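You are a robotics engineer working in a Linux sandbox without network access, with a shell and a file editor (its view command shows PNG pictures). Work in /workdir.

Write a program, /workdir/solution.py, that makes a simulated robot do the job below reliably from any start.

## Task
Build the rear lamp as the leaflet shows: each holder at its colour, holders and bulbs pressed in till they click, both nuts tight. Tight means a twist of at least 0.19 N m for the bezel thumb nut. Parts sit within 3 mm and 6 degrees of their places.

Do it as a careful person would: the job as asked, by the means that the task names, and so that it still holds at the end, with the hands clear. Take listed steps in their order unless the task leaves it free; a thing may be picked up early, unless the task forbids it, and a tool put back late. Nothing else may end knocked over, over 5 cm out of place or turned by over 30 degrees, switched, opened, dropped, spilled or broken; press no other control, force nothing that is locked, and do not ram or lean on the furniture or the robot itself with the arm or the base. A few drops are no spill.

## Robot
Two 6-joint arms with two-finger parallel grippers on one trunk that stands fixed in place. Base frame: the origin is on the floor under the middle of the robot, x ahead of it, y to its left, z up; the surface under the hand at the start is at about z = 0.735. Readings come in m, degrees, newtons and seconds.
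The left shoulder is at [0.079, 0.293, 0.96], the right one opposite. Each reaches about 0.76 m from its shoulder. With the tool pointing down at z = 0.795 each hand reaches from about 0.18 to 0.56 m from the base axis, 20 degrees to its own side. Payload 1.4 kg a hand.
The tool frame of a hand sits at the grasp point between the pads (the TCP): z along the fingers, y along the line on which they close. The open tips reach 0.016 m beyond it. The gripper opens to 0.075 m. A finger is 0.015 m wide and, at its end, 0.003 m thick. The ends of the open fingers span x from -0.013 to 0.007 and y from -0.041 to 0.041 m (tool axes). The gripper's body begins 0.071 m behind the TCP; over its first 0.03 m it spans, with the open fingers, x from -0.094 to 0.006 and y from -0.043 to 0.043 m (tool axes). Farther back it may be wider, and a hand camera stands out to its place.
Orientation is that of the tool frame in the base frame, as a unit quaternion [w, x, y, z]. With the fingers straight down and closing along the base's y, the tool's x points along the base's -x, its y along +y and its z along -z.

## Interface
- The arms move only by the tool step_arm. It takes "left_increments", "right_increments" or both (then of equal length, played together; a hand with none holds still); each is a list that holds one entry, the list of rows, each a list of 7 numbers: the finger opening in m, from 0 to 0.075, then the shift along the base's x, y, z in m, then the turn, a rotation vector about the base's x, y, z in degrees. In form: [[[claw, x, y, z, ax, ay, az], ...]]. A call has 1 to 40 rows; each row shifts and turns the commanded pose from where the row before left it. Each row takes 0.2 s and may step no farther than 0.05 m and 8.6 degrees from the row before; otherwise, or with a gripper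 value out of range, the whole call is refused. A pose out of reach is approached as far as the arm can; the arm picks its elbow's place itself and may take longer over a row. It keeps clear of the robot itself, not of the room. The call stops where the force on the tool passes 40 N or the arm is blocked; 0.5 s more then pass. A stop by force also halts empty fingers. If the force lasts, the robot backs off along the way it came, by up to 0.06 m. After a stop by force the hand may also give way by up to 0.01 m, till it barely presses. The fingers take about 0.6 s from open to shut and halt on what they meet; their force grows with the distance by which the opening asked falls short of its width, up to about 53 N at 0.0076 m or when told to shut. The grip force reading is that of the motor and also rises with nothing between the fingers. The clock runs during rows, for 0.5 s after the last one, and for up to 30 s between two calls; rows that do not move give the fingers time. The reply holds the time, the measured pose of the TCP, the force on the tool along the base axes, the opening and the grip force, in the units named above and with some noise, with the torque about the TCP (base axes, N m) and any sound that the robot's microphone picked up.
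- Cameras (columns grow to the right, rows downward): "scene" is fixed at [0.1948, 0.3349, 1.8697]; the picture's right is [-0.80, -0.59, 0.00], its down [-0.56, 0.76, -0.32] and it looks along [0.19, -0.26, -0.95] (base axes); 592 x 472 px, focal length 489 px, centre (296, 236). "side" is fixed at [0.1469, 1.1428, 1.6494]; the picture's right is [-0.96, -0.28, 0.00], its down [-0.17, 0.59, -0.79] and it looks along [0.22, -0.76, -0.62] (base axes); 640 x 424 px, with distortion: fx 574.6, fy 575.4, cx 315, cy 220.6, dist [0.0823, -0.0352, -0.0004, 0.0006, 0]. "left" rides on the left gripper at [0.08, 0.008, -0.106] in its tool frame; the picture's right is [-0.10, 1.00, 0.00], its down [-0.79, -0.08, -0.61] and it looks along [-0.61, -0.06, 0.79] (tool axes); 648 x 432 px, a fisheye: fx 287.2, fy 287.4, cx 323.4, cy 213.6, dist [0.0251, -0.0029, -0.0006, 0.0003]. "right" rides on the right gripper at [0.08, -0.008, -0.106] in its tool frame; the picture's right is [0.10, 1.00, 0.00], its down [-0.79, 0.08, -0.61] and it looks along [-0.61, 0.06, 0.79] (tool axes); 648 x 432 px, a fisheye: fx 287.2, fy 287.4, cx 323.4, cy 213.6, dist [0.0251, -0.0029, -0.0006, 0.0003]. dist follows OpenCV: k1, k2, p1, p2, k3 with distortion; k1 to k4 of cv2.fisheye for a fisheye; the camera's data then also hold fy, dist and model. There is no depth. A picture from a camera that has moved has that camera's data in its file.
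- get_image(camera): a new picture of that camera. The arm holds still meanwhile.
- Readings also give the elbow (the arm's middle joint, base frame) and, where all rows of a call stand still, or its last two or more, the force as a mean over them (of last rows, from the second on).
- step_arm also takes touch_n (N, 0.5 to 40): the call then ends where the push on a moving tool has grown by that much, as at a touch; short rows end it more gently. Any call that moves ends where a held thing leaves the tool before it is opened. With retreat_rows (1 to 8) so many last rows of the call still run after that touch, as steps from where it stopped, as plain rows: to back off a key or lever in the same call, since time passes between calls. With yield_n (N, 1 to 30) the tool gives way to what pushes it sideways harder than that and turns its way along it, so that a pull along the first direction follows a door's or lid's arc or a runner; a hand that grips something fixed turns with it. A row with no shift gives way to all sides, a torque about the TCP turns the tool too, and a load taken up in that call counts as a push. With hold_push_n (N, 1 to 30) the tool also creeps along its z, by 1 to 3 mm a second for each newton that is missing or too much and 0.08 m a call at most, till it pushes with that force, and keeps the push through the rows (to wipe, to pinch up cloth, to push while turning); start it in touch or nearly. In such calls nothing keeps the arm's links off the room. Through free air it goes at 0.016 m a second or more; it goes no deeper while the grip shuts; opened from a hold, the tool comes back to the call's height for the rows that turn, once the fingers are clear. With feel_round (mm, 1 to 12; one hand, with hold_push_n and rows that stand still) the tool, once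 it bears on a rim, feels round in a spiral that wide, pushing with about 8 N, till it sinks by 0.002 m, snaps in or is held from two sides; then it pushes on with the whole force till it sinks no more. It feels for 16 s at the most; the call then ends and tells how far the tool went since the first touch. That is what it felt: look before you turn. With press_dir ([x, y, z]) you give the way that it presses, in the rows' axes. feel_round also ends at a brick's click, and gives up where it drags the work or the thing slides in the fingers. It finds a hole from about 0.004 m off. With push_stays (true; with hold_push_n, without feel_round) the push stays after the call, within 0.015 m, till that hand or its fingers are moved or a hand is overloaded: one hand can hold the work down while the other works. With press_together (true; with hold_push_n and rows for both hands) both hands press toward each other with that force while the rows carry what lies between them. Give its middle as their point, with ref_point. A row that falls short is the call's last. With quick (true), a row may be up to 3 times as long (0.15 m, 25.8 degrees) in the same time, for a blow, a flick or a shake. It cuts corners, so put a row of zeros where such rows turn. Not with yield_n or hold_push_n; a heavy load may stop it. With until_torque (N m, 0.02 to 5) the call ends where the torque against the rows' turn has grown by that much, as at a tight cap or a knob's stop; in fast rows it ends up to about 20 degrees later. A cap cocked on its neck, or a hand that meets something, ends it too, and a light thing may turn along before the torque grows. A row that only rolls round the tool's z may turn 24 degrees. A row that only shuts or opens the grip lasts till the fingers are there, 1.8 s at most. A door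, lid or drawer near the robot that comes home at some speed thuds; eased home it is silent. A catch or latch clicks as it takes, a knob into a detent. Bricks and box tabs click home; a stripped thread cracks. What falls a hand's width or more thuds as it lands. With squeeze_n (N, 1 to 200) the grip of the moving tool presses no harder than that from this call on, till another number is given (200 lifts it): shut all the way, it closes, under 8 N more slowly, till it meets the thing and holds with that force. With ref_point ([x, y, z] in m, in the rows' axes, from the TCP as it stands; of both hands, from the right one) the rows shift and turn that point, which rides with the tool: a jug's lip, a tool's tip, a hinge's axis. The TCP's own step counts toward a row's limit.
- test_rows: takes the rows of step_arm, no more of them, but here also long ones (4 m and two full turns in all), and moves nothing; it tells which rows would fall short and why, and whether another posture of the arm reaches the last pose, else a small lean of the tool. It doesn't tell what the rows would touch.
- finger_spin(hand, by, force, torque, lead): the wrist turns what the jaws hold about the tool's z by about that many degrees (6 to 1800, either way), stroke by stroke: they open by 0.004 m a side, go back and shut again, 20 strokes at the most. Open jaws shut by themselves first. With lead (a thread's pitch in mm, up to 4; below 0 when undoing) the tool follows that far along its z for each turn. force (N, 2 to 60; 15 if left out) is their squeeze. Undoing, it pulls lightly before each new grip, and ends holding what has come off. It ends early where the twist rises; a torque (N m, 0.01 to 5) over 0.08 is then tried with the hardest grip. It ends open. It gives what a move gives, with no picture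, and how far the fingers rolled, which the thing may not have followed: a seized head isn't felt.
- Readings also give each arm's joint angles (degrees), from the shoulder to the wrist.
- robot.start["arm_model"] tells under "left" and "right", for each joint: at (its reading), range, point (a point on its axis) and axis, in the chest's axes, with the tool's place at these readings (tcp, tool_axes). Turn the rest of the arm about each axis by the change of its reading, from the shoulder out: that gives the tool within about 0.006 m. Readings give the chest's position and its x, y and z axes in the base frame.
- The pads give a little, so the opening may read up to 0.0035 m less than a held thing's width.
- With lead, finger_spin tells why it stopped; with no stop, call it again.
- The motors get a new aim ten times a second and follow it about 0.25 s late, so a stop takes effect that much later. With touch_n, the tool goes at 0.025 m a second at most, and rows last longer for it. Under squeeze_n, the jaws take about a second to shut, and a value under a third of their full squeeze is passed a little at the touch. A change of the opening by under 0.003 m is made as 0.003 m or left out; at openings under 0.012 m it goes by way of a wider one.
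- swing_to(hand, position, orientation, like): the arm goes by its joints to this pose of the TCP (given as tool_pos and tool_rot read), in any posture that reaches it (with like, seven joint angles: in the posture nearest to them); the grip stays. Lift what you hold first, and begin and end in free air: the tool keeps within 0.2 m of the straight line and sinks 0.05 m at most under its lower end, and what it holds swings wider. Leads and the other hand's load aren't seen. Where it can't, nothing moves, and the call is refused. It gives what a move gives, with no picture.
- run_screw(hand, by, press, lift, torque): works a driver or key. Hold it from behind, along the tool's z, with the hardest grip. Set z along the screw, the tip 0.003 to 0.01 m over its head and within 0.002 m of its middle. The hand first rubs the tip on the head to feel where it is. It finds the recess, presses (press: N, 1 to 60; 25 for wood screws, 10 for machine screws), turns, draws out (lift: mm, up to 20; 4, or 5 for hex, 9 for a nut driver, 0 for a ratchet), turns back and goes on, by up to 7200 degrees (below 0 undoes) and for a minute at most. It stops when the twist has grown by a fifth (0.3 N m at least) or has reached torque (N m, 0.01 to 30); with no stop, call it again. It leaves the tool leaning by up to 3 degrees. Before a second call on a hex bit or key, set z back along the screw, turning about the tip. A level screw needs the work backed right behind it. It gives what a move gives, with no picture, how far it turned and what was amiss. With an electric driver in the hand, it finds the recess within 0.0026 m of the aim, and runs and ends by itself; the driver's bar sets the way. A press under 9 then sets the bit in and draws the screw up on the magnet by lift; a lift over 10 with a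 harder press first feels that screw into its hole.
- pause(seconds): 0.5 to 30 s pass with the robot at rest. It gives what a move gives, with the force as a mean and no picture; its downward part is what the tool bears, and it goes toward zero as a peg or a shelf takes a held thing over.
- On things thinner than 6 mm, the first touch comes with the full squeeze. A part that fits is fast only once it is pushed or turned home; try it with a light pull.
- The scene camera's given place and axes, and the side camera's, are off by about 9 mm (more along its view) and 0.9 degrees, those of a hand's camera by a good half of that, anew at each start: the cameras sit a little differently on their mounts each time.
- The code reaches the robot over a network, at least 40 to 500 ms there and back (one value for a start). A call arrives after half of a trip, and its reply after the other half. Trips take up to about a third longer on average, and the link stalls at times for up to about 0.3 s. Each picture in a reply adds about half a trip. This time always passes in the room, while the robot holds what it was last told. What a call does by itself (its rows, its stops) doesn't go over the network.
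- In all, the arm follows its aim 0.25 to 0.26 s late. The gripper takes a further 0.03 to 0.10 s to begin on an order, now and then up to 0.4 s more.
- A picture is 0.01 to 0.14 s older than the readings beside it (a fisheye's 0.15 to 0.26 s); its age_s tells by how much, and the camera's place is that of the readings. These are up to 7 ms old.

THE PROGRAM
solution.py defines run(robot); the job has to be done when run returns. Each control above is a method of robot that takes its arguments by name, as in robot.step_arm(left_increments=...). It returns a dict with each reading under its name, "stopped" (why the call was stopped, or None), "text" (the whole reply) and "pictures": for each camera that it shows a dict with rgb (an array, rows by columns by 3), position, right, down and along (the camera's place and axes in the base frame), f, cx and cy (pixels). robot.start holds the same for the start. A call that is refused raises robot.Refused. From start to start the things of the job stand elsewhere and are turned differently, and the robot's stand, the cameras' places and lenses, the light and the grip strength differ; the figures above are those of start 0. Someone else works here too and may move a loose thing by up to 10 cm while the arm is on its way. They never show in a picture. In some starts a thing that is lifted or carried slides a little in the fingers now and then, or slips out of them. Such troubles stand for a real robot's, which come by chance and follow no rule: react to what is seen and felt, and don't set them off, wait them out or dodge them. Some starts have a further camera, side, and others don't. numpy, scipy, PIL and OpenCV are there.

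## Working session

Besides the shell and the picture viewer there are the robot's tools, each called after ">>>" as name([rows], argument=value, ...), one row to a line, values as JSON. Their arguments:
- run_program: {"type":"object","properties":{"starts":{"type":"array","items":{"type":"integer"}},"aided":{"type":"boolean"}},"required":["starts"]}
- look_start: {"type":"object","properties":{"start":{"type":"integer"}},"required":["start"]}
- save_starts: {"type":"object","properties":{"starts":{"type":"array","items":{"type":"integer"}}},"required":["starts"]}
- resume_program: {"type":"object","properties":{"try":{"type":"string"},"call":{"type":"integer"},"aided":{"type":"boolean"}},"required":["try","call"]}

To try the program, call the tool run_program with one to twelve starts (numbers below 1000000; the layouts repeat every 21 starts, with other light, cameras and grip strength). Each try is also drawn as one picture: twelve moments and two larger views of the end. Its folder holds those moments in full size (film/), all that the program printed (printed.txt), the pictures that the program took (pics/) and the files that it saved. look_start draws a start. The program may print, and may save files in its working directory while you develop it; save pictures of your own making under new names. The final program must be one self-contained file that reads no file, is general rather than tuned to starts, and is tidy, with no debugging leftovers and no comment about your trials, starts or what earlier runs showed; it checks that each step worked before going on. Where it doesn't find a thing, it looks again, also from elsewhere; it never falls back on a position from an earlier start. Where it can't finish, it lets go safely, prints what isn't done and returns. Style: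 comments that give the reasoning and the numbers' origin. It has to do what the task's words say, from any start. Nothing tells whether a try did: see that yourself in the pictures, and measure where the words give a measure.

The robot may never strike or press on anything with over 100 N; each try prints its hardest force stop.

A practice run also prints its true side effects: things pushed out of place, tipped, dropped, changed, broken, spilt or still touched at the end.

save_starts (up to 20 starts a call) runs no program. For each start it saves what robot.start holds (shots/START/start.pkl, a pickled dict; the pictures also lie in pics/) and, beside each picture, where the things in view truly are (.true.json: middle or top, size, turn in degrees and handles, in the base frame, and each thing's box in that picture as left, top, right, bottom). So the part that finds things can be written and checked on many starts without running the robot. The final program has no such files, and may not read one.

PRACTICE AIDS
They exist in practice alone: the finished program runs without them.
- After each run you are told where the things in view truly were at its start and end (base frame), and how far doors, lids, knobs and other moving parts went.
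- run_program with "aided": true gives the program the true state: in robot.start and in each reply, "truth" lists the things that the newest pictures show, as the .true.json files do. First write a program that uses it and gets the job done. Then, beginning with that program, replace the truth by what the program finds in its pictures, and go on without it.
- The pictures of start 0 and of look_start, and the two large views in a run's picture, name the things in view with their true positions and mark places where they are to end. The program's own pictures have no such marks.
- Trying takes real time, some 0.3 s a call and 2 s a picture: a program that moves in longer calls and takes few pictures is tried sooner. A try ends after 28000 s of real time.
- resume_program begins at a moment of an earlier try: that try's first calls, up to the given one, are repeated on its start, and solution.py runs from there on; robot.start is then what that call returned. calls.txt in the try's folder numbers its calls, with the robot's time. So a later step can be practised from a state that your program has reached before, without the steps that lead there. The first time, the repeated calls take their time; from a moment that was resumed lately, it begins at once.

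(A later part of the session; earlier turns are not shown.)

```bash
cd /workdir && cat src/p5b_parts.py src/p6_rig.py
```

```text
# Tints against the table's: middle, direction of the long axis (degrees), long and short spread.
PAINTS = {"table": ((-0.01, 0), 0, 0.04, 0.04), "wood": ((0.375, -0.18), -60, 0.07, 0.028),
          "grey": ((0.18, 0.08), -63, 0.08, 0.04), "orange": ((0.71, -0.75), -75, 0.28, 0.09),
          "red": ((1.2, 0.02), 0, 0.27, 0.13), "blue": ((-0.18, 0.62), 0, 0.12, 0.13),
          "brass": ((0.32, -0.5), -72, 0.18, 0.055), "amber": ((0.62, -0.14), -45, 0.16, 0.1)}
PAINT_OF = {"white": "grey", "clear": "grey", ("lens", "amber"): "orange"}


def paint_of(sort):
    return list(PAINTS).index(PAINT_OF.get(sort) or PAINT_OF.get(sort[1], sort[1]))


def paint_maps(view):
    """For each paint, the chance that a pixel shows it (0 to 255)."""
    if "paints" not in view.cache:
        tints = cv2.GaussianBlur(view.tints(), (0, 0), 0.8)
        odds = []
        for middle, way, *sd in PAINTS.values():
            d = (tints - np.float32(middle)) @ np.float32(turn(2, way * DEG)[:2, :2] / sd)
            odds.append(1 / np.square(np.square(1 + (d[..., 0] ** 2 + d[..., 1] ** 2) / 6)) / np.float32(np.sqrt(np.prod(sd))))
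        view.cache["paints"] = (255 * np.array(odds) / (sum(odds) + 0.01)).astype(np.uint8)
    return view.cache["paints"]


def blank_out(view, bodies):
    """Takes the grey furniture out of a view's grey paint, so that grey parts stand out, and the
    leaflet, which has pictures of all the parts, out of the view altogether. What is bright on the
    dark housing stays, as it may be a part that lies there."""
    rows, cols = view.rgb.shape[:2]
    bright = cv2.dilate(np.uint8(view.colours()[..., 2] > 0), np.ones((5, 5))) > 0
    rays = view.ray(grid(np.arange(0, rows, 2) + 0.5, np.arange(0, cols, 2) + 0.5)[:, ::-1])
    for body in bodies:
        if body.shape.grey:
            met = np.any([box.met_by(body.pose.into(view.camera.p), rays @ body.pose.R)
                          for box in body.shape.solids if isinstance(box, Box)], 0)
            layer = view.open_pixels() if body.shape is LEAFLET else paint_maps(view)[list(PAINTS).index("grey")]
            layer *= np.kron(~met.reshape(rows // 2, -1), np.ones((2, 2), bool)) | (bright & (body.shape is HOUSING))


def room_distance(points, bodies, reach=15 * MM):
    """Distance of points to the table, or to the nearest body that is within reach of them."""
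    x, y, z = (np.ascontiguousarray(points[..., i]) for i in range(3))
    gap, low, high = z - TABLE, np.array([x.min(), y.min(), z.min()]) if x.size else 0, [x.max(), y.max(), z.max()] if x.size else 0
    for body in bodies:
        middle, radius = body.middle, body.shape.radius
        if np.linalg.norm(middle - np.clip(middle, low, high)) < radius + np.max(reach):
            near = (x - middle[0]) ** 2 + (y - middle[1]) ** 2 + (z - middle[2]) ** 2 < (radius + reach) ** 2
            gap[near] = np.minimum(gap[near], body.distance(points[near]))
    return gap


class Votes:
    """Cells of space over the table, each with the share of views that show each paint there."""
    CELL = 4 * MM

    def __init__(self, views, xs, ys, top):
        axes = np.arange(*xs, self.CELL), np.arange(*ys, self.CELL), TABLE + np.arange(6 * MM, top, 1.5 * self.CELL)
        self.size, self.cells = tuple(map(len, axes)), grid(*axes)
        votes, self.weight = np.zeros((len(PAINTS), len(self.cells)), np.float32), np.zeros(len(self.cells), np.float32)
        for view in views:
            reach = np.linalg.norm(self.cells - view.camera.p, axis=1)
            near = np.nonzero(reach < 0.34)[0]
            uv = view.project(self.cells[near])
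            shown = sample(view.open_pixels(), uv, cv2.INTER_NEAREST) > 0
            near, (col, row) = near[shown], np.round(uv[shown]).astype(int).T
            votes[:, near] += paint_maps(view)[:, row, col] / 255 * (0.2 / reach[near]) ** 2
            self.weight[near] += (0.2 / reach[near]) ** 2
        self.share = votes / (self.weight + 0.3)

    def peaks(self, sort, bodies, count):
        """Places where a part of this sort may be, likeliest first."""
        kind, share = KINDS[sort[0]], self.share[paint_of(sort)].reshape(self.size)
        blur = kind.width / 4 / self.CELL
        share = ndimage.gaussian_filter(share, (blur, blur, 0)) - ndimage.gaussian_filter(share, (2.5 * blur, 2.5 * blur, 0))
        some = share > 0.02
        height = room_distance(self.cells[some.ravel()], bodies)
        share[some] *= np.exp(-0.5 * ((height - min(kind.width, kind.length) / 2) / (7 * MM)) ** 2)
        tops = np.nonzero(((share == ndimage.maximum_filter(share, (5, 5, 9))) & (share > 0.03)).ravel())[0]
        places = self.cells[tops[np.argsort(-share.ravel()[tops])]]
        return list(places[unclaimed(places, bodies)][:count])


def within(points, xs, ys):
    return (points[..., 0] > xs[0]) & (points[..., 0] < xs[1]) & (points[..., 1] > ys[0]) & (points[..., 1] < ys[1])


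def unclaimed(points, bodies):
    """Which of the points are not where a known part already is."""
    free = np.ones(len(points), bool)
    for part in [body for body in bodies if isinstance(body, Part)]:
        free &= np.linalg.norm((points - part.middle)[:, :2], axis=1) > part.kind.width / 2 + 4 * MM
    return free


def views_of(views, point, radius, count=7):
    """The nearest views that show a ball round the point."""
    ball = point + radius * np.r_[np.eye(3), -np.eye(3)[:2]]
    ranked = sorted((np.linalg.norm(view.camera.p - point) / (view.sees(ball).mean() ** 2 + 1e-3), i) for i, view in enumerate(views))
    return [views[i] for reach, i in ranked[:count] if reach < FARTHEST]


def unrest(kind, poses, bodies):
    """By how much a part at these poses sinks into things, or lacks support to some side."""
    skin = poses.out(kind.skin)
    gap = room_distance(skin, bodies)
    out = turn(2, np.arange(8) * np.pi / 4)[..., 0] @ np.swapaxes(skin - poses.out(kind.middle[None]), -1, -2)
    return np.maximum(-gap.min(-1), np.where(out > -3 * MM, gap[..., None, :], 1).min(-1).max(-1))


def likely_poses(views, sort, centre, bodies, count=3):
    """Tries a part in every direction and at every shift within reach against the pictures'
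    edges and paints. A small shift only slides its outline, so each view is scored once."""
    kind, frames = KINDS[sort[0]], directions(14 * DEG)
    shifts = grid(span(15 * MM, 1.5 * MM), span(15 * MM, 1.5 * MM), span(10 * MM, 2 * MM))
    score = np.zeros((len(frames), len(shifts)), np.float32)
    for view in views:
        toward = unit(view.camera.p - centre) @ frames
        R = frames @ turn(2, np.arctan2(toward[:, 1], toward[:, 0]))
        outline = kind.outlines[np.round(np.arccos(np.clip(toward[:, 2], -1, 1)) / np.pi * 36).astype(int)]
        pose = Pose(centre - R @ kind.middle, R)
        uv, normal = view.across(pose.out(outline[..., :3]).reshape(-1, 3), (outline[..., 3:] @ np.swapaxes(R, 1, 2)).reshape(-1, 3))
        way = np.round(np.arctan2(normal[:, 1], normal[:, 0]) * 8 / np.pi).astype(int).reshape(len(R), -1) % 8
        slide = np.round(view.project(centre + shifts) - view.project(centre)).astype(int)
        low, size, pad = slide.min(0), np.ptp(slide, axis=0) + 1, 200
        shown = view.open_pixels()
        maps = np.concatenate([view.edge_maps(), paint_maps(view)[None, paint_of(sort)]]) * shown + 60 * (1 - shown)
        windows = np.lib.stride_tricks.sliding_window_view(np.pad(maps, ((0, 0), (pad, pad), (pad, pad)), constant_values=60), size[::-1], (1, 2))
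        for layer, pixels, weight in ((way, uv.reshape(len(R), -1, 2), 0.7), (8, view.project(pose.out(kind.core)), 0.3)):
            corner = np.clip(np.round(pixels).astype(int) + low + pad, 0, np.array(windows.shape[2:0:-1]) - 1)
            total = windows[layer, corner[..., 1], corner[..., 0]].sum(1, dtype=np.uint16)
            score += total[:, slide[:, 1] - low[1], slide[:, 0] - low[0]] * np.float32(weight / 255 / pixels.shape[1] / len(views))
    best = np.argpartition(-score, 6, axis=1)[:, :6].ravel()
    which = np.repeat(np.arange(len(frames)), 6)
    poses = Pose(centre + shifts[best] - frames[which] @ kind.middle, frames[which])
    score = score[which, best] - 0.015 * np.maximum(unrest(kind, poses, bodies) / MM - 2.5, 0)
    score += usualness(poses.axis)
    found = []
    for k in np.argsort(-score):
        if score[k] < max(0.2, score.max() - 0.06) or len(found) == count:
            break
        if all(angle_between(poses[k].axis, pose.axis) > 40 * DEG for pose in found):
            found.append(poses[k])
    return found


def paint_share(views, part, others):
    """How much of what shows of the part has its paint."""
    points, shares = part.pose.out(part.kind.core), []
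    for view in views:
        shown = view.sees(points)
        for body in others:
            shown &= ~body.hides(points, view.camera.p)
        shares += list(sample(paint_maps(view)[paint_of(part.sort)], view.project(points[shown])) / 255)
    return np.mean(shares) if shares else 0.0


FIXED = VIEW_SD / 100
# The least rating at which a part is believed: about midway between those of real parts and of
# their look-alikes, such as the housing's coloured rings.
PRESENT = {"holder": 0.55, "cup": 0.5, "bulb": 0.41, "lens": 0.53, "nut": 0.45}


def rating(views, part, others):
    """How well the pictures bear out the part at its pose, by its edges and its paint (0 to 1)."""
    return agreement(views, part, others)[0] ** 0.7 * paint_share(views, part, others) ** 0.3


def usualness(axis):
    """Parts mostly stand, often lie, and are hardly ever upside down."""
    return 0.02 * axis[..., 2] + 0.02 * (axis[..., 2] > 0.9)


def refine(views, part, others, resting=False):
    """Fits a part to the views, which stay as they were, and rates the result. One that rests
    squarely on something keeps its height and tilt, and is the likelier for it."""
    tools = [view.tool for view in views]
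    part.expect(*(([3 * MM, 3 * MM, 0.2 * MM], [0.2 * DEG, 0.2 * DEG, 8 * DEG]) if resting else ([3 * MM] * 3, [6 * DEG] * 3)))
    fit(views, [part], others, (3, 2), view_sd=VIEW_SD / 2)
    merit = rating(views, part, others) + usualness(part.pose.axis) + 0.06 * resting
    for view, tool in zip(views, tools):
        view.put(tool)
    return merit - 0.04 * max(abs(unrest(part.kind, part.pose, others)) / MM - 1.2, 0)


def at_rest(kind, pose, bodies):
    """The pose set square on what is under it, standing or lying, if it is near such a rest."""
    tilt = min((0, kind.lies, np.pi), key=lambda tilt: abs(np.arccos(np.clip(pose.axis[2], -1, 1)) - tilt))
    R, pivot = turn(2, np.arctan2(*pose.axis[1::-1])) @ turn(1, tilt), EZ * kind.grips[0]
    heights = span(6 * MM, 0.4 * MM)[:, None] * EZ
    poses = Pose(pose.out(pivot) - R @ pivot + heights, np.tile(R, (len(heights), 1, 1)))
    wobble = np.abs(unrest(kind, poses, bodies))
    return poses[wobble.argmin()] if wobble.min() < 1 * MM and angle_between(R[:, 2], pose.axis) < 25 * DEG else None


def candidates(views, sort, pose, others):
    """The part fitted freely from this pose and, where it can, set square: (merit, part) for each."""
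    free = Part(sort, pose)
    found = [(refine(views, free, others), free)]
    square = at_rest(free.kind, pose, others) or at_rest(free.kind, free.pose, others)
    if square:
        part = Part(sort, square)
        found.append((refine(views, part, others, True), part))
    for merit, part in found: part.merit = merit   #D
    return found


def rack_places(kind, bodies):
    """The poses in which parts of this kind stand in the rack's holes."""
    y, z = {"holder": (RAILS[0][0], 9.8), "bulb": (RAILS[1][0], 7.5)}.get(kind.name, (None, None))
    return [body.pose @ flat(x * MM, y * MM, z * MM) for body in bodies if body.shape is RACK and z for x in RACK_HOLES]


def standing_bulbs(views, bodies, xs, ys, count=5):
    """Poses in which a bulb may stand on the rack or the board. A clear one takes on the colour of
    the wood there, so it is its round outline that is looked for."""
    radius, poses = 12.15 * MM, []
    for body in [body for body in bodies if body.shape in (RACK, BOARD)]:
        cells = grid(span(0.15, 2 * MM), span(0.088, 2 * MM), [0])
        tops = np.max([top * MM * (body.shape.distance(cells + EZ * (top - 1) * MM) < 0) for top in (BOARD_TOP, *(top for _, top in RAILS))], 0)
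        feet = body.pose.out(cells + EZ * (tops[:, None] - 1.7 * MM))
        centres, total, weight = feet + EZ * KINDS["bulb"].grips[0], np.zeros(len(cells)), np.full(len(cells), 1.0)
        wanted = within(feet, xs, ys) & unclaimed(feet, bodies)
        for view in views:
            near = np.nonzero(wanted & (np.linalg.norm(centres - view.camera.p, axis=1) < 0.26))[0]
            near = near[view.sees(centres[near], radius)]
            toward = unit(view.camera.p - centres[near])
            across = unit(np.cross(toward, EX + EY / 3))
            angles = np.arange(16)[:, None, None] * np.pi / 8
            rim = view.project(centres[near] + radius * (np.cos(angles) * across + np.sin(angles) * np.cross(toward, across)))
            total[near] += np.sqrt(view.edge_support(rim, rim - view.project(centres[near]))).mean(0)
            weight[near] += 1
        score = (total / weight).reshape(151, -1)
        score = np.where(score == ndimage.maximum_filter(score, 9), score, 0).ravel()
        poses += [(score[k], Pose(feet[k])) for k in np.argsort(-score)[:count] if score[k] > 0]
    standing_bulbs.log = [(round(float(s), 2), (p.p * 1000).round()) for s, p in sorted(poses, key=lambda p: -p[0])]   #D
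    return [pose for _, pose in sorted(poses, key=lambda p: -p[0])[:count]]


def leads(views, votes, sort, count, bodies, xs, ys, hints):
    """Where a part of this sort is worth looking for: its middle, and its pose if that can be guessed."""
    kind, hints = KINDS[sort[0]], [hint for hint in hints if hint.sort == sort]
    poses = rack_places(kind, bodies) + [hint.pose for hint in hints]
    poses += standing_bulbs(views, bodies, xs, ys) if sort == ("bulb", "clear") else []
    places = votes.peaks(sort, bodies, 2 * count + 2) + [hint.middle for hint in hints if not unclaimed(hint.middle[None], bodies)[0]]
    found = [(pose.out(kind.middle), pose) for pose in poses] + [(centre, None) for centre in places]
    return [(centre, pose) for centre, pose in found if within(centre, xs, ys)]


def find_parts(views, wanted, bodies, xs, ys, hints=()):
    """The wanted parts (sort: number) that show within the bounds, beside the known bodies.
    Big things come first, as they hide small ones; kinds that look alike compete for a place."""
    for view in views:
        blank_out(view, bodies)
    piled = any(body.place and within(body.middle, xs, ys) for body in bodies)
    votes, found = Votes(views, xs, ys, (96 if piled else 56) * MM), []
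    for kinds in (("lens", "cup"), ("holder",), ("nut",), ("bulb",)):
        rated, known = [], bodies + found
        for sort in [sort for sort in wanted if sort[0] in kinds and wanted[sort] > 0]:
            for centre, given in leads(views, votes, sort, wanted[sort], known, xs, ys, hints):
                near, others = views_of(views, centre, KINDS[sort[0]].width / 2), [b for b in known if b.distance(centre) < 0.06]
                for pose in [] if len(near) < 2 else [given] if given else likely_poses(near, sort, centre, others):
                    rated += candidates(near, sort, pose, others)
        find_parts.log = getattr(find_parts, "log", [])[-300:] + [p for _, p in rated]   #D
        for merit, part in sorted(rated, key=lambda r: -r[0]):
            crowded = any(part.crowds(other) for other in bodies + found if isinstance(other, Part))
            if merit > PRESENT[part.kind.name] and not crowded and sum(p.sort == part.sort for p in found) < wanted[part.sort]:
                found.append(part)
    return found


def find_table_ends(views):
    """How far to the right and to the left the table has been seen. A wall stands at its right
    end, and a bench beyond its left one."""
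    ys = span(0.95, 4 * MM)
    cells, table = grid(np.arange(0.25, 0.7, 0.01), ys, [TABLE]), False
    for view in views:
        uv = view.project(cells)
        table |= (sample(paint_maps(view)[0] * view.open_pixels(), uv) > 200) & (np.linalg.norm(cells - view.camera.p, axis=1) < 0.7)
    ys = ys[table.reshape(-1, len(ys)).mean(0) > 0.25]
    return np.array([ys.min(), ys.max()])


def find_leaflet(views, bezel):
    """The leaflet stands behind the bezel, and hides a strip of the table that is as wide as itself."""
    votes = Votes(views, (bezel.pose.p[0] - 0.05, bezel.pose.p[0] + 0.26), (bezel.pose.p[1] - 0.45, bezel.pose.p[1] + 0.45), 7 * MM)
    table, found = votes.share[0].reshape(votes.size[:2]), []
    cells = grid(span(0.12, Votes.CELL), span(0.26, Votes.CELL), [0]).reshape(61, -1, 3)
    for yaw in -np.pi / 2 + span(16 * DEG, 1 * DEG):
        along, behind = np.abs(cells @ turn(2, yaw)[:, 0]), cells @ turn(2, yaw)[:, 1]
        hidden = (along < 0.21) & (behind > 0) & (behind < 0.03)
        around = (along < 0.235) & (behind > -0.012) & (behind < 0.03) & ~hidden
        score = cv2.filter2D(table, -1, np.float32(around / around.sum() - 2 * hidden / hidden.sum()), borderType=cv2.BORDER_CONSTANT)
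        score[:20] = score[-12:] = -1
        found.append((score.max(), flat(*votes.cells[score.argmax(), :2], TABLE, yaw)))
    return Body(LEAFLET, max(found, key=lambda f: f[0])[1].shifted(EX * 7 * MM))       # the cells lie 6 mm up


# ----------------------------------------------------------------------------------------------
# Moving. Poses are true ones; the arm's model turns them into what the motors have to read.
# ----------------------------------------------------------------------------------------------

WIDE = 0.075
STIFFNESS = np.array([80, 80, 80, 10, 10, 10])      # of the joints, N m per rad: their lag under a known push


class Rig:
    def __init__(self, robot):
        self.robot, self.reply, self.clicks = robot, robot.start, 0
        self.arms = {hand: Arm(hand) for hand in HANDS}
        self.mount = dict(RECKONED_MOUNT)
        self.aim = {hand: self.reading(hand) for hand in HANDS}       # the commanded poses
        self.drift = {hand: np.zeros(6) for hand in HANDS}            # the model's error just here
        self.opening = {hand: WIDE for hand in HANDS}

    def reading(self, hand):
        turned = Rotation.from_quat(np.roll(self.reply[hand + "_tool_rot"], -1))
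        return Pose(self.reply[hand + "_tool_pos"], turned.as_matrix())

    def joints(self, hand):
        return self.arms[hand].inverse(self.reading(hand))

    def tool(self, hand):
        return self.arms[hand].true_pose(self.joints(hand)).nudged(self.drift[hand])

    def lag(self, hand):
        return self.arms[hand].inverse(self.aim[hand]) - self.joints(hand)

    def width(self, hand):
        return self.reply[hand + "_gripper_width"]

    def force(self, hand):
        return np.array(self.reply.get(hand + "_mean force") or self.reply[hand + "_force"])

    def twist(self, hand):
        """The torque with which the tool turns clockwise, seen from above."""
        return self.reply[hand + "_ft_torque"][2]

    def look(self, hand):
        """A picture is older than its pose, so it only counts once the arm has come to rest."""
        for _ in range(3):
            before = self.reading(hand)
            picture = self.call("get_image", camera=hand)["pictures"][hand]
            if np.linalg.norm(self.reading(hand).p - before.p) < 0.4 * MM:
                break
            log("still moving", self.reading(hand).minus(before) / s6)   #D
        return View(picture, self.arms[hand], self.mount[hand], self.width(hand))

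    def trust(self, view):
        """Moves from here on start at the place where this view was found to be."""
        self.drift[view.arm.hand] = view.tool.minus(view.reckoned())

    def call(self, control, **arguments):
        try:
            reply = getattr(self.robot, control)(**arguments)
        except self.robot.Refused as refusal:
            raise Trouble(f"{control} was refused: {refusal}")
        dbg.heard(reply, control)   #D
        self.reply = {**{key: value for key, value in self.reply.items() if "mean" not in key}, **reply}
        self.clicks += sum(line.startswith("heard") and ("snap" in line or "click" in line) for line in reply["text"].split("\n"))
        return reply

    def play(self, paths, **options):
        """Sends the hands through lists of commanded poses. Returns why they stopped, or None."""
        longest = max(map(len, paths.values()))
        for first in range(0, longest, 40):
            rows, passed = {}, {hand: [self.aim[hand]] for hand in paths}
            for hand, path in paths.items():
                passed[hand] += [path[min(i, len(path) - 1)] for i in range(first, min(first + 40, longest))]
                steps = [b.minus(a) for a, b in zip(passed[hand], passed[hand][1:])]
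                rows[hand + "_increments"] = [[[self.opening[hand], *map(float, s[:3]), *map(float, s[3:] / DEG)] for s in steps]]
            reply = self.call("step_arm", **rows, **options)
            stopped = reply["stopped"] or ("out of reach" if "out of reach" in reply["text"] else None)
            for hand in paths:          # a stop sets the command back to where the tool is
                self.aim[hand] = self.reading(hand) if stopped else passed[hand][-1]
            if stopped:
                return stopped
        return None

    def run(self, paths, **options):
        """As play, for moves that nothing should stop."""
        stopped = self.play(paths, **options)
        if stopped:
            raise Trouble(f"a move was stopped ({stopped})")

    def joint_path(self, hand, goals, pace=0.035):
        """Commanded poses along straight lines in joint space, within a row's limits."""
        arm, path = self.arms[hand], []
        q = arm.inverse(self.aim[hand])
        for goal in goals:
            fine = arm.forward(np.linspace(q, goal, 21))
            fastest = max(np.linalg.norm(np.diff(fine.p, axis=0), axis=1).max() / pace,
                          np.linalg.norm(logm(fine.R[1:] @ np.swapaxes(fine.R[:-1], 1, 2)), axis=1).max() / (230 * DEG * pace))
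            path += [arm.forward(x) for x in np.linspace(q, goal, int(20 * fastest) + 2)[1:]]
            path, q = path + path[-1:], goal           # a row of rest keeps the lagging arm from cutting the corner
        return path

    def go(self, hand, *poses, pace=0.035):
        """A move through free air."""
        arm = self.arms[hand]
        self.drift[hand] = np.zeros(6)
        path = self.joint_path(hand, [arm.joints_for(pose) for pose in poses], pace)
        self.run({hand: path + path[-1:]})
        if np.abs(self.aim[hand].minus(self.reading(hand)) / s6).max() > 14: log("AIM OFF", hand, self.aim[hand].minus(self.reading(hand)) / s6)   #D

    def command_for(self, hand, pose, lag):
        arm = self.arms[hand]
        return arm.forward(arm.joints_for(pose.nudged(-self.drift[hand])) + lag)

    def line(self, hand, goal, pace=0.01):
        """Takes the tool straight to the goal. Friction keeps each joint behind its command by
        about as much as on the last move, provided that it goes on the same way."""
        lag = self.lag(hand)
        path = [self.command_for(hand, pose, lag) for pose in between(self.tool(hand), goal, pace)]
        self.run({hand: path + path[-1:]})

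    def push(self, hand, pose, lag, newtons, point):
        """Leads the tool to this pose and pushes down through this point. The joints are springs,
        so each is commanded past its place by its own share of the load."""
        _, pivots, axes = self.arms[hand].chain(self.joints(hand))
        wind = np.sum(axes * np.cross(point - pivots, -EZ * newtons), -1) / STIFFNESS
        path = between(self.aim[hand], self.command_for(hand, pose, lag + wind), 4 * MM)
        return self.play({hand: path + path[-1:] * 2})

    def set_fingers(self, hand, opening, **options):
        self.opening[hand] = float(np.clip(opening, 0, WIDE))
        self.play({hand: [self.aim[hand]] * 3}, **options)


def between(start, goal, pace):
    """Even steps from one pose to another; a turn counts as if on a lever of 0.27 m."""
    step = goal.minus(start)
    n = int(max(np.linalg.norm(step[:3]), np.linalg.norm(step[3:]) * 0.27) / pace) + 1
    return [start.nudged(step * (i + 1) / n) for i in range(n)]
```

```bash
cd /workdir && cat src/p7_plan.py
```

```text
# ----------------------------------------------------------------------------------------------
# Planning: what the hand would touch, ways through the room, places to look from, and grips
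# ----------------------------------------------------------------------------------------------

TIP = FINGER[1, 2]


def hand_balls(opening):
    """Centres (tool frame) and radii of balls that cover the hand, as measured by touching the table
    at many leans. The margin that they include grows from nothing at the fingertips to a few mm."""
    balls = []
    for z in (15.5, 13, 9, 4, -1, -6, -12, -19, -27, -36, -46, -58):
        back = np.interp(-z, [-15.5, -13.7, 41.2, 66], [-5.5, -6.7, -54.6, -77])
        thick = np.interp(-z, [-15.5, 11.8, 53.2, 66], [2.7, 7.5, 24.8, 30])
        radius, step = np.interp(-z, [-6, 6, 50], [0, 1, 4]), np.interp(-z, [-6, 50], [4.5, 12])
        balls += [(x, side * (opening / 2 / MM + y), z, radius) for side in (-1, 1)
                  for x in np.linspace(back, 6.7, int((6.7 - back) / step) + 2) for y in np.linspace(0, thick, int(thick / 12) + 2)]
    balls += [(x, y, -78 - x / 14, 21) for x, y in grid(np.linspace(-84, -6, 5), np.linspace(-38, 38, 5))]
    balls += [(x, y, -108, 32) for x, y in grid([-68, -20], [-26, 26])]
    balls += [(84, y, -116, 20) for y in (-16, 0, 16)] + [(50, 0, -125, 20), (22, 0, -125, 20)]       # camera and its stalk
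    balls += [(-44, 0, -160, 55)]                                                                   # wrist
    balls = np.array(balls) * MM
    return balls[:, :3], balls[:, 3]


class Room:
    """Everything that the arms have to keep clear of."""
    DECK_EDGE, DECK_TOP = 0.17, 0.87          # the robot's own deck juts over the table's front edge
    TRUNK_EDGE, TRUNK_TOP = 0.14, 1.02        # nearer to its trunk, test_rows refuses poses

    def __init__(self):
        self.bodies, self.ends = [], np.array([-0.55, 0.55])
        self.shunned = []                     # tool poses at which the present step has gone wrong

    def others(self, *without):
        return [body for body in self.bodies if body not in without]

    def distance(self, points, without=(), reach=15 * MM):
        x, y, z = np.moveaxis(points, -1, 0)
        walls = np.minimum(y - self.ends[0], self.ends[1] + 0.03 - y)
        robot = np.minimum(np.maximum(x - self.DECK_EDGE, z - self.DECK_TOP), np.maximum(x - self.TRUNK_EDGE, z - self.TRUNK_TOP))
        return np.minimum(np.minimum(walls, robot), room_distance(points, self.others(*without), reach))

    def clearance(self, arm, poses, opening, load=(), without=()):
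        """How near hand, forearm and load (points in the tool frame) come to anything at each pose."""
        centres, radii = hand_balls(opening)
        joints = arm.chain(arm.joints_for(poses))[1]
        points = np.concatenate([poses.out(np.r_[centres, np.reshape(load, (-1, 3))]), joints[:, 2:4], joints[:, 2:4].mean(1, keepdims=True)], 1)
        radii = np.r_[radii, np.zeros(len(load)), [0.055] * 3]
        return np.minimum((self.distance(points, without, radii + 20 * MM) - radii).min(-1), 20 * MM)

    def strain(self, arm, poses, opening, without=()):
        """What speaks against each pose (about 1 for a small flaw): little clearance, a joint
        near its limit, a leaning tool. Infinite where it is out of reach or something is in the way."""
        slack, tilt, side = arm.slack(poses) / DEG, np.arccos(np.clip(-poses.axis[:, 2], -1, 1)) / DEG, np.abs(poses.R[:, 2, 1])
        cost = np.where((slack > 0) & (tilt < 66) & (side < 0.67), np.maximum(2 - slack / 7, 0) ** 2 + (tilt / 45) ** 2 + 3 * side, np.inf)
        for pose in self.shunned:
            cost += 4 * (np.linalg.norm(poses.p - pose.p, axis=1) < 0.06) * np.exp(-np.sum((poses.R - pose.R) ** 2, (1, 2)) / 0.2)
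        some = np.isfinite(cost)
        if some.any():
            cost[some] += tightness(self.clearance(arm, poses[some], opening, without=without))
        return cost


def tightness(gap):
    return np.where(gap > -1 * MM, np.maximum(2 - gap / (2 * MM), 0) ** 2, np.inf)


def lowest(poses, opening, load=()):
    """Height over the table of the lowest point of hand and load."""
    centres, radii = hand_balls(opening)
    return (poses.out(np.r_[centres, np.reshape(load, (-1, 3))])[..., 2] - np.r_[radii, np.zeros(len(load))]).min(-1) - TABLE


def stack(poses):
    return Pose([pose.p for pose in poses], [pose.R for pose in poses])


OVER_PARTS = 65 * MM            # clears every loose part, also one that has been moved unseen


def route(room, arm, start, goal, opening, load=()):
    """Poses that lead clear from start to goal: up, across, and down, as low as will do."""
    ends = stack([start, goal])
    low, need = lowest(ends, opening, load), min(15 * MM, room.clearance(arm, ends, opening, load).min() - 2 * MM)
    for height, pull in sorted(grid(OVER_PARTS + np.array([0, 0.03, 0.06, 0.1, 0.15]), [0, 0.015, 0.05, 0.12]).tolist(), key=sum):
        inward = unit((arm.base - ends.p) * [1, 1, 0]) * np.clip(arm.distance(ends.p) - 0.27, 0, pull)[:, None]
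        raised = ends.shifted(EZ * np.maximum(height - low, 0)[:, None] + inward)
        stops = stack([start, raised[0], raised[1], goal])
        if arm.slack(raised).min() < min(0, arm.slack(ends).min() - 1e-3):
            continue
        q = arm.joints_for(stops)
        legs = [arm.true_pose(np.linspace(a, b, int(np.abs(b - a).max() / (2.5 * DEG)) + 4)) for a, b in zip(q, q[1:])]
        if lowest(legs[1], opening, load).min() > OVER_PARTS - 10 * MM and all(room.clearance(arm, leg, opening, load).min() > need for leg in legs):
            return [stops[i] for i in (1, 2, 3) if i == 3 or np.abs(q[i] - q[i - 1]).max() > 0.2 * DEG and (i == 1 or np.abs(q[3] - q[2]).max() > 0.2 * DEG)]
    raise NoWay("there is no clear way for the arm")


def viewpoints(room, arm, point, count, seen_from=()):
    """Tool poses from which the camera sees the point from near by, and from other sides than
    those it has been seen from."""
    heading, tilt, sight, distance = grid(arm.bearing(point) + span(100 * DEG, 25 * DEG), np.arange(-20, 56, 15) * DEG,
                                          np.array([10, 24, 42]) * DEG, [0.18, 0.21, 0.26]).T
    R = lean(heading, tilt)
    toward = -(R @ turn(1, -sight))[..., 2]                # sight: angle from the fingers' direction, away from the camera
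    poses = Pose(point + toward * distance[:, None] - R @ RECKONED_MOUNT[arm.hand].p, R)
    cost = distance / 0.05 + (sight > 0.6) + np.abs(heading - arm.bearing(point)) * 0.4 + np.maximum(0.75 - toward[:, 2], 0) * 10
    usable = (arm.slack(poses) > 12 * DEG) & (lowest(poses, WIDE) > OVER_PARTS + 5 * MM)
    if usable.any():
        usable[usable] = room.clearance(arm, poses[usable], WIDE) > 18 * MM
    sameness = lambda direction: 5 * np.exp(-(angle_between(toward, direction) / (30 * DEG)) ** 2)
    cost, chosen = np.where(usable, cost, np.inf) + sum(sameness(eye - point) for eye in seen_from), []
    while len(chosen) < count and np.isfinite(cost.min()):
        chosen.append(cost.argmin())
        cost += sameness(toward[chosen[-1]])
        cost[chosen[-1]] = np.inf
    return [poses[k] for k in sorted(chosen, key=lambda k: heading[k])]


def way_out(pose):
    """The direction, as near upward as can be, in which open fingers slide off what is between them."""
    return unit(EZ - pose.R[..., 1] * pose.R[..., 2, 1, None])


def grips(point, bite, headings, leans):
    """Tool poses (body frame) that close on a point, with the fingertips `bite` beyond it."""
    R = lean(*grid(headings, leans).T)
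    return Pose(point - R[..., 2] * (TIP - bite), R)


def taking(room, arm, body, holds, width):
    """The cost of taking the body with each of the holds, and the opening to come with."""
    poses, options = body.pose @ holds, []
    for play, price in ((11 * MM, 0), (7 * MM, 0.7), (4 * MM, 2.5)):
        options.append(room.strain(arm, poses, min(width + play, WIDE)) + price)
    cost, some = np.min(options, 0), np.isfinite(np.min(options, 0))
    if some.any():
        cost[some] += tightness(room.clearance(arm, poses[some], width, without=[body]) + 2 * MM)
    return cost, np.minimum(width + np.array([11, 7, 4])[np.argmin(options, 0)] * MM, WIDE)


def way_is_clear(room, arm, pose, opening, without=()):
    """Whether the hand can come down to this pose, no nearer to anything than it is at the end."""
    poses = stack([pose.shifted(way_out(pose) * rise * MM) for rise in (0, 4, 8, 13, 19, 26, 34, 43, 55)])
    gap = room.clearance(arm, poses, opening, without=without)
    return gap.min() > min(gap[0], 3 * MM) - 1 * MM and arm.slack(poses).min() > -1e-9


def placing(room, arm, places, hold, width, without=(), extra=0):
    """The best of the places (poses of the body) for a hand with this hold, and its cost."""
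    poses = places @ hold
    cost = room.strain(arm, poses, min(width + LET_GO, WIDE), without) + extra
    for k in np.argsort(cost)[:6]:
        if np.isfinite(cost[k]) and way_is_clear(room, arm, poses[k], min(width + LET_GO, WIDE), without):
            return cost[k], places[k]
    return np.inf, None


LET_GO = 8 * MM                 # by this much the fingers open to leave a part
SPINS = np.arange(-180, 180, 15) * DEG


def spun(pose):
    """A round part's pose, turned every way about its axis."""
    return pose @ Pose(np.zeros((len(SPINS), 3)), turn(2, SPINS))


def free_spot(room, arms, without=()):
    """A bare place on the table that these arms reach easily, away from where the lamp is built."""
    spots = grid(np.arange(0.25, 0.5, 0.015), span(0.48, 0.015), [TABLE + 0.005])
    spots = spots[~within(spots, (0, 0.39), (-0.23, 0.23))]
    free = np.min([body.distance(spots) for body in room.others(*without)] + [spots[:, 1] - room.ends[0] - 0.08], 0)
    far = np.max([np.abs(arm.distance(spots) - 0.31) for arm in arms], 0)
    return spots[np.argmin(np.maximum(0.09 - free, 0) ** 2 * 4 + far ** 2 + (free < 0.04))] - EZ * 0.005


class Grip:
    """How a hand takes a body: the tool's pose in the body's frame, the body's width there, and the
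    opening to come with. `final` tells whether a part can go into the lamp in this grip."""

    def __init__(self, hand, hold, width, opening, final=False):
        self.hand, self.hold, self.width, self.opening, self.final = hand, hold, width, opening, final


# The most that the tool may lean while a part goes home: presses need the force in line with the
# wrist, and a nut is turned about the tool's z. A bulb can also be stood loosely in its holder.
MOST_LEAN = {"holder": 11 * DEG, "bulb": 11 * DEG, "cup": 46 * DEG, "lens": 46 * DEG, "nut": 0.1 * DEG}


def can_finish(arm, kind, seat):
    """Whether the arm reaches a seat with the tool upright; for a nut, all through the wrist's strokes."""
    slack = arm.slack(spun(seat) @ grips(EZ * kind.grips[0], kind.bite, [0], [0])[0])
    return np.mean(slack > 5 * DEG) > (0.55 if kind.name == "nut" else 0)


NUT_OPENING = 36 * MM


def stroke_round(arm, kind, stud):
    """Upright tool poses round a nut, clockwise in steps of 7.5 degrees, as far as the arm can roll."""
    angles = arm.bearing(stud) - span(90 * DEG, 7.5 * DEG)
    poses = Pose(np.tile(stud, (len(angles), 1)), turn(2, angles)) @ grips(EZ * kind.grips[0], kind.bite, [0], [0])[0]
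    return [poses[k] for k in np.nonzero(arm.slack(poses) > 8 * DEG)[0]]


def relay_spot(room, arms, arm, part, seat):
    """Where this arm can set a part down for the arm that will finish with it."""
    able = [other for other in arms if seat and can_finish(other, part.kind, seat)] or [arm]
    return free_spot(room, [arm, arm if arm in able else able[0]], [part])


def plan_grip(room, arms, part, seat, lay_price):
    """The best next grip on a part: one that serves at its seat (if any) too, else one that brings it
    to a bare place on the table, standing if it can, where it can be taken anew."""
    kind, least, best = part.kind, np.inf, None
    part.pose = Pose(part.pose.p, turn(2, np.arctan2(*part.pose.axis[1::-1])) @ turn(1, np.arccos(np.clip(part.pose.axis[2], -1, 1))))
    leans, headings = np.arange(-180, 180, 5) * DEG, np.arange(0, 360, 10) * DEG
    styles = [(0, kind.grips[0], kind.bite), (1, kind.grips[0], 3 * MM)] + [(1.5, height, 4.5 * MM) for height in kind.grips[1:]]
    for arm in sorted(arms, key=lambda arm: arm.distance(part.pose.p)):
        spot = relay_spot(room, arms, arm, part, seat)
        for odd, height, bite in styles:
            if odd >= least:
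                continue
            holds, width, final = grips(EZ * height, bite, headings, leans), kind.width_at(height), bool(seat) and height == kind.grips[0]
            cost, opening = taking(room, arm, part, holds, width)
            cost = (cost + odd).reshape(len(headings), len(leans))
            for j in np.argsort(cost.min(0)):
                usable = [i * len(leans) + j for i in np.argsort(cost[:, j])[:4] if cost[i, j] < least]
                k = next((k for k in usable if way_is_clear(room, arm, part.pose @ holds[k], opening[k])), None)
                if k is not None:
                    grip = Grip(arm.hand, holds[k], width, opening[k], final)
                    total = cost.flat[k] + plan_place(room, arm, part, grip, seat, spot, lay_price, least - cost.flat[k])[0]
                    if total < least:
                        least, best = total, grip
    if best is None:
        raise Trouble(f"the fingers cannot get at the {part}")
    log("grip", best.hand, "cost", least, "tilt", np.arccos(-(part.pose @ best.hold).axis[2]) / DEG, "opening", best.opening / MM)   #D
    return best


def plan_place(room, arm, part, grip, seat, spot, lay_price, limit=np.inf, leeway=0):
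    """Where this grip best brings the part: the cost, the purpose, and the part's pose there."""
    square = Pose(R=turn(2, np.arctan2(grip.hold.R[0, 1], grip.hold.R[1, 1])))      # the closing line along the part's y
    hold, best = square @ grip.hold, (np.inf, None, None)
    for purpose, price, places, extra in destinations(room, arm, part, grip.final, seat, spot, np.arctan2(hold.axis[0], -hold.axis[2]), lay_price, leeway):
        if price < min(limit, best[0]):
            cost, place = placing(room, arm, places, hold, grip.width, [part], extra)
            if price + cost < best[0]:
                best = price + cost, purpose, place @ square
    return best


def destinations(room, arm, part, final, seat, spot, leaning, lay_price, leeway):
    """Where a hold with this lean can bring a part: purpose, its price, the poses, their own prices."""
    kind = part.kind
    if final and abs(leaning) < MOST_LEAN[kind.name] + leeway and (kind.name != "nut" or can_finish(arm, kind, seat)):
        roll = wrap(spun(seat).yaw - arm.bearing(seat.p))
        yield "home", abs(leaning), spun(seat), roll ** 2 * (kind.name == "nut")
    elif final and kind.name == "bulb" and abs(leaning) < 66 * DEG:
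        yield "loose", 1.5 + (leaning < 0), spun(seat), 0       # leaning backward, the globe hides the holder
    # The hand can lean by some 40 degrees either way before it meets the table, which is hardly enough
    # to stand up a lying part. Let go a little askew, the part rights itself: it would topple at 25.
    for askew in np.array([0, 6, 12]) * DEG if kind.name != "bulb" and abs(leaning) < 66 * DEG else ():
        R = turn(2, SPINS) @ turn(1, np.sign(leaning) * askew)
        yield "stand", 2.5 + 20 * leeway + (askew / (9 * DEG)) ** 2, set_on(kind, spot, R), 0
    if abs(leaning) > 25 * DEG:
        places = set_on(kind, spot, turn(2, SPINS) @ turn(1, np.sign(leaning) * kind.lies))
        toward = np.arctan2(places.axis[:, 1], places.axis[:, 0]) + np.pi
        after = places.out(EZ[None] * kind.grips[0])[:, 0], lean(toward, 40 * DEG)       # the hold that will stand it up
        after = Pose(after[0] - after[1][..., 2] * (TIP - kind.bite), after[1])
        yield "lay", lay_price + 20 * leeway, places, np.minimum(room.strain(arm, after, kind.width + LET_GO, [part]), 6) - 0.8


def set_on(kind, spot, R):
    """The poses with these axes at which a part touches the table with its middle over the spot."""
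    return Pose(spot - R @ kind.middle - EZ * ((kind.skin - kind.middle) @ R[0, 2]).min(), R)


# Holds on the bezel, a plate of 5 mm: across its width, with the fingertips just over what it lies
# on, and through its two middle holes, which lets the hand lean as far as the reach needs.
ACROSS_BEZEL = grips(EZ * 2.5 * MM, 2 * MM, [0, np.pi], np.array([-7, -3, 3]) * DEG)
BY_WEB = grips(EZ * 2.5 * MM, 10 * MM, [np.pi / 2, -np.pi / 2], np.arange(0, 54, 3) * DEG)


def plan_carry(room, arms, body, holds, width, places, extra=0):
    """The best hand, hold and place for carrying a flat body: cost, grip and place."""
    best = np.inf, None, None
    for arm in arms:
        poses, opening = body.pose @ holds, min(width + 11 * MM, WIDE)
        cost = room.strain(arm, poses.shifted(EZ * 3 * MM), opening, [body])
        for k in np.argsort(cost)[:4]:
            if cost[k] < best[0]:
                lifted = places.shifted(EZ * max(0, -lowest(places[:1] @ holds[k], width)[0]))
                total = cost[k] + room.strain(arm, (lifted @ holds[k]).shifted(EZ * 3 * MM), opening, [body]) + extra
                if total.min() < best[0]:
                    best = total.min(), Grip(arm.hand, holds[k], width, opening), lifted[total.argmin()]
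    return best


def bezel_spots(room, arms, bezel):
    """Bare places on the table where the bezel can be taken across its width, and their prices."""
    x, y, yaw = grid(np.arange(0.28, 0.54, 0.02), span(0.44, 0.04), bezel.pose.yaw + span(60 * DEG, 10 * DEG)).T
    places = Pose(np.c_[x, y, np.full(len(x), TABLE)], turn(2, yaw))
    rim = places.out(grid(span(0.176, 0.022), span(0.033, 0.033), [0.005]))
    free = np.min([body.distance(rim).min(1) for body in room.others(bezel)] + [room.distance(rim + EZ * 0.04).min(1)], 0)
    free, keep = np.minimum(free, 25 * MM), np.nonzero(free > 10 * MM)[0]
    after = np.min([room.strain(arm, (places[keep] @ ACROSS_BEZEL[k]).shifted(EZ * 4 * MM), WIDE, [bezel]) for arm in arms for k in (0, 3)], 0)
    return places[keep[after < 6]], (after + (25 * MM - free[keep]) / (10 * MM))[after < 6]
```

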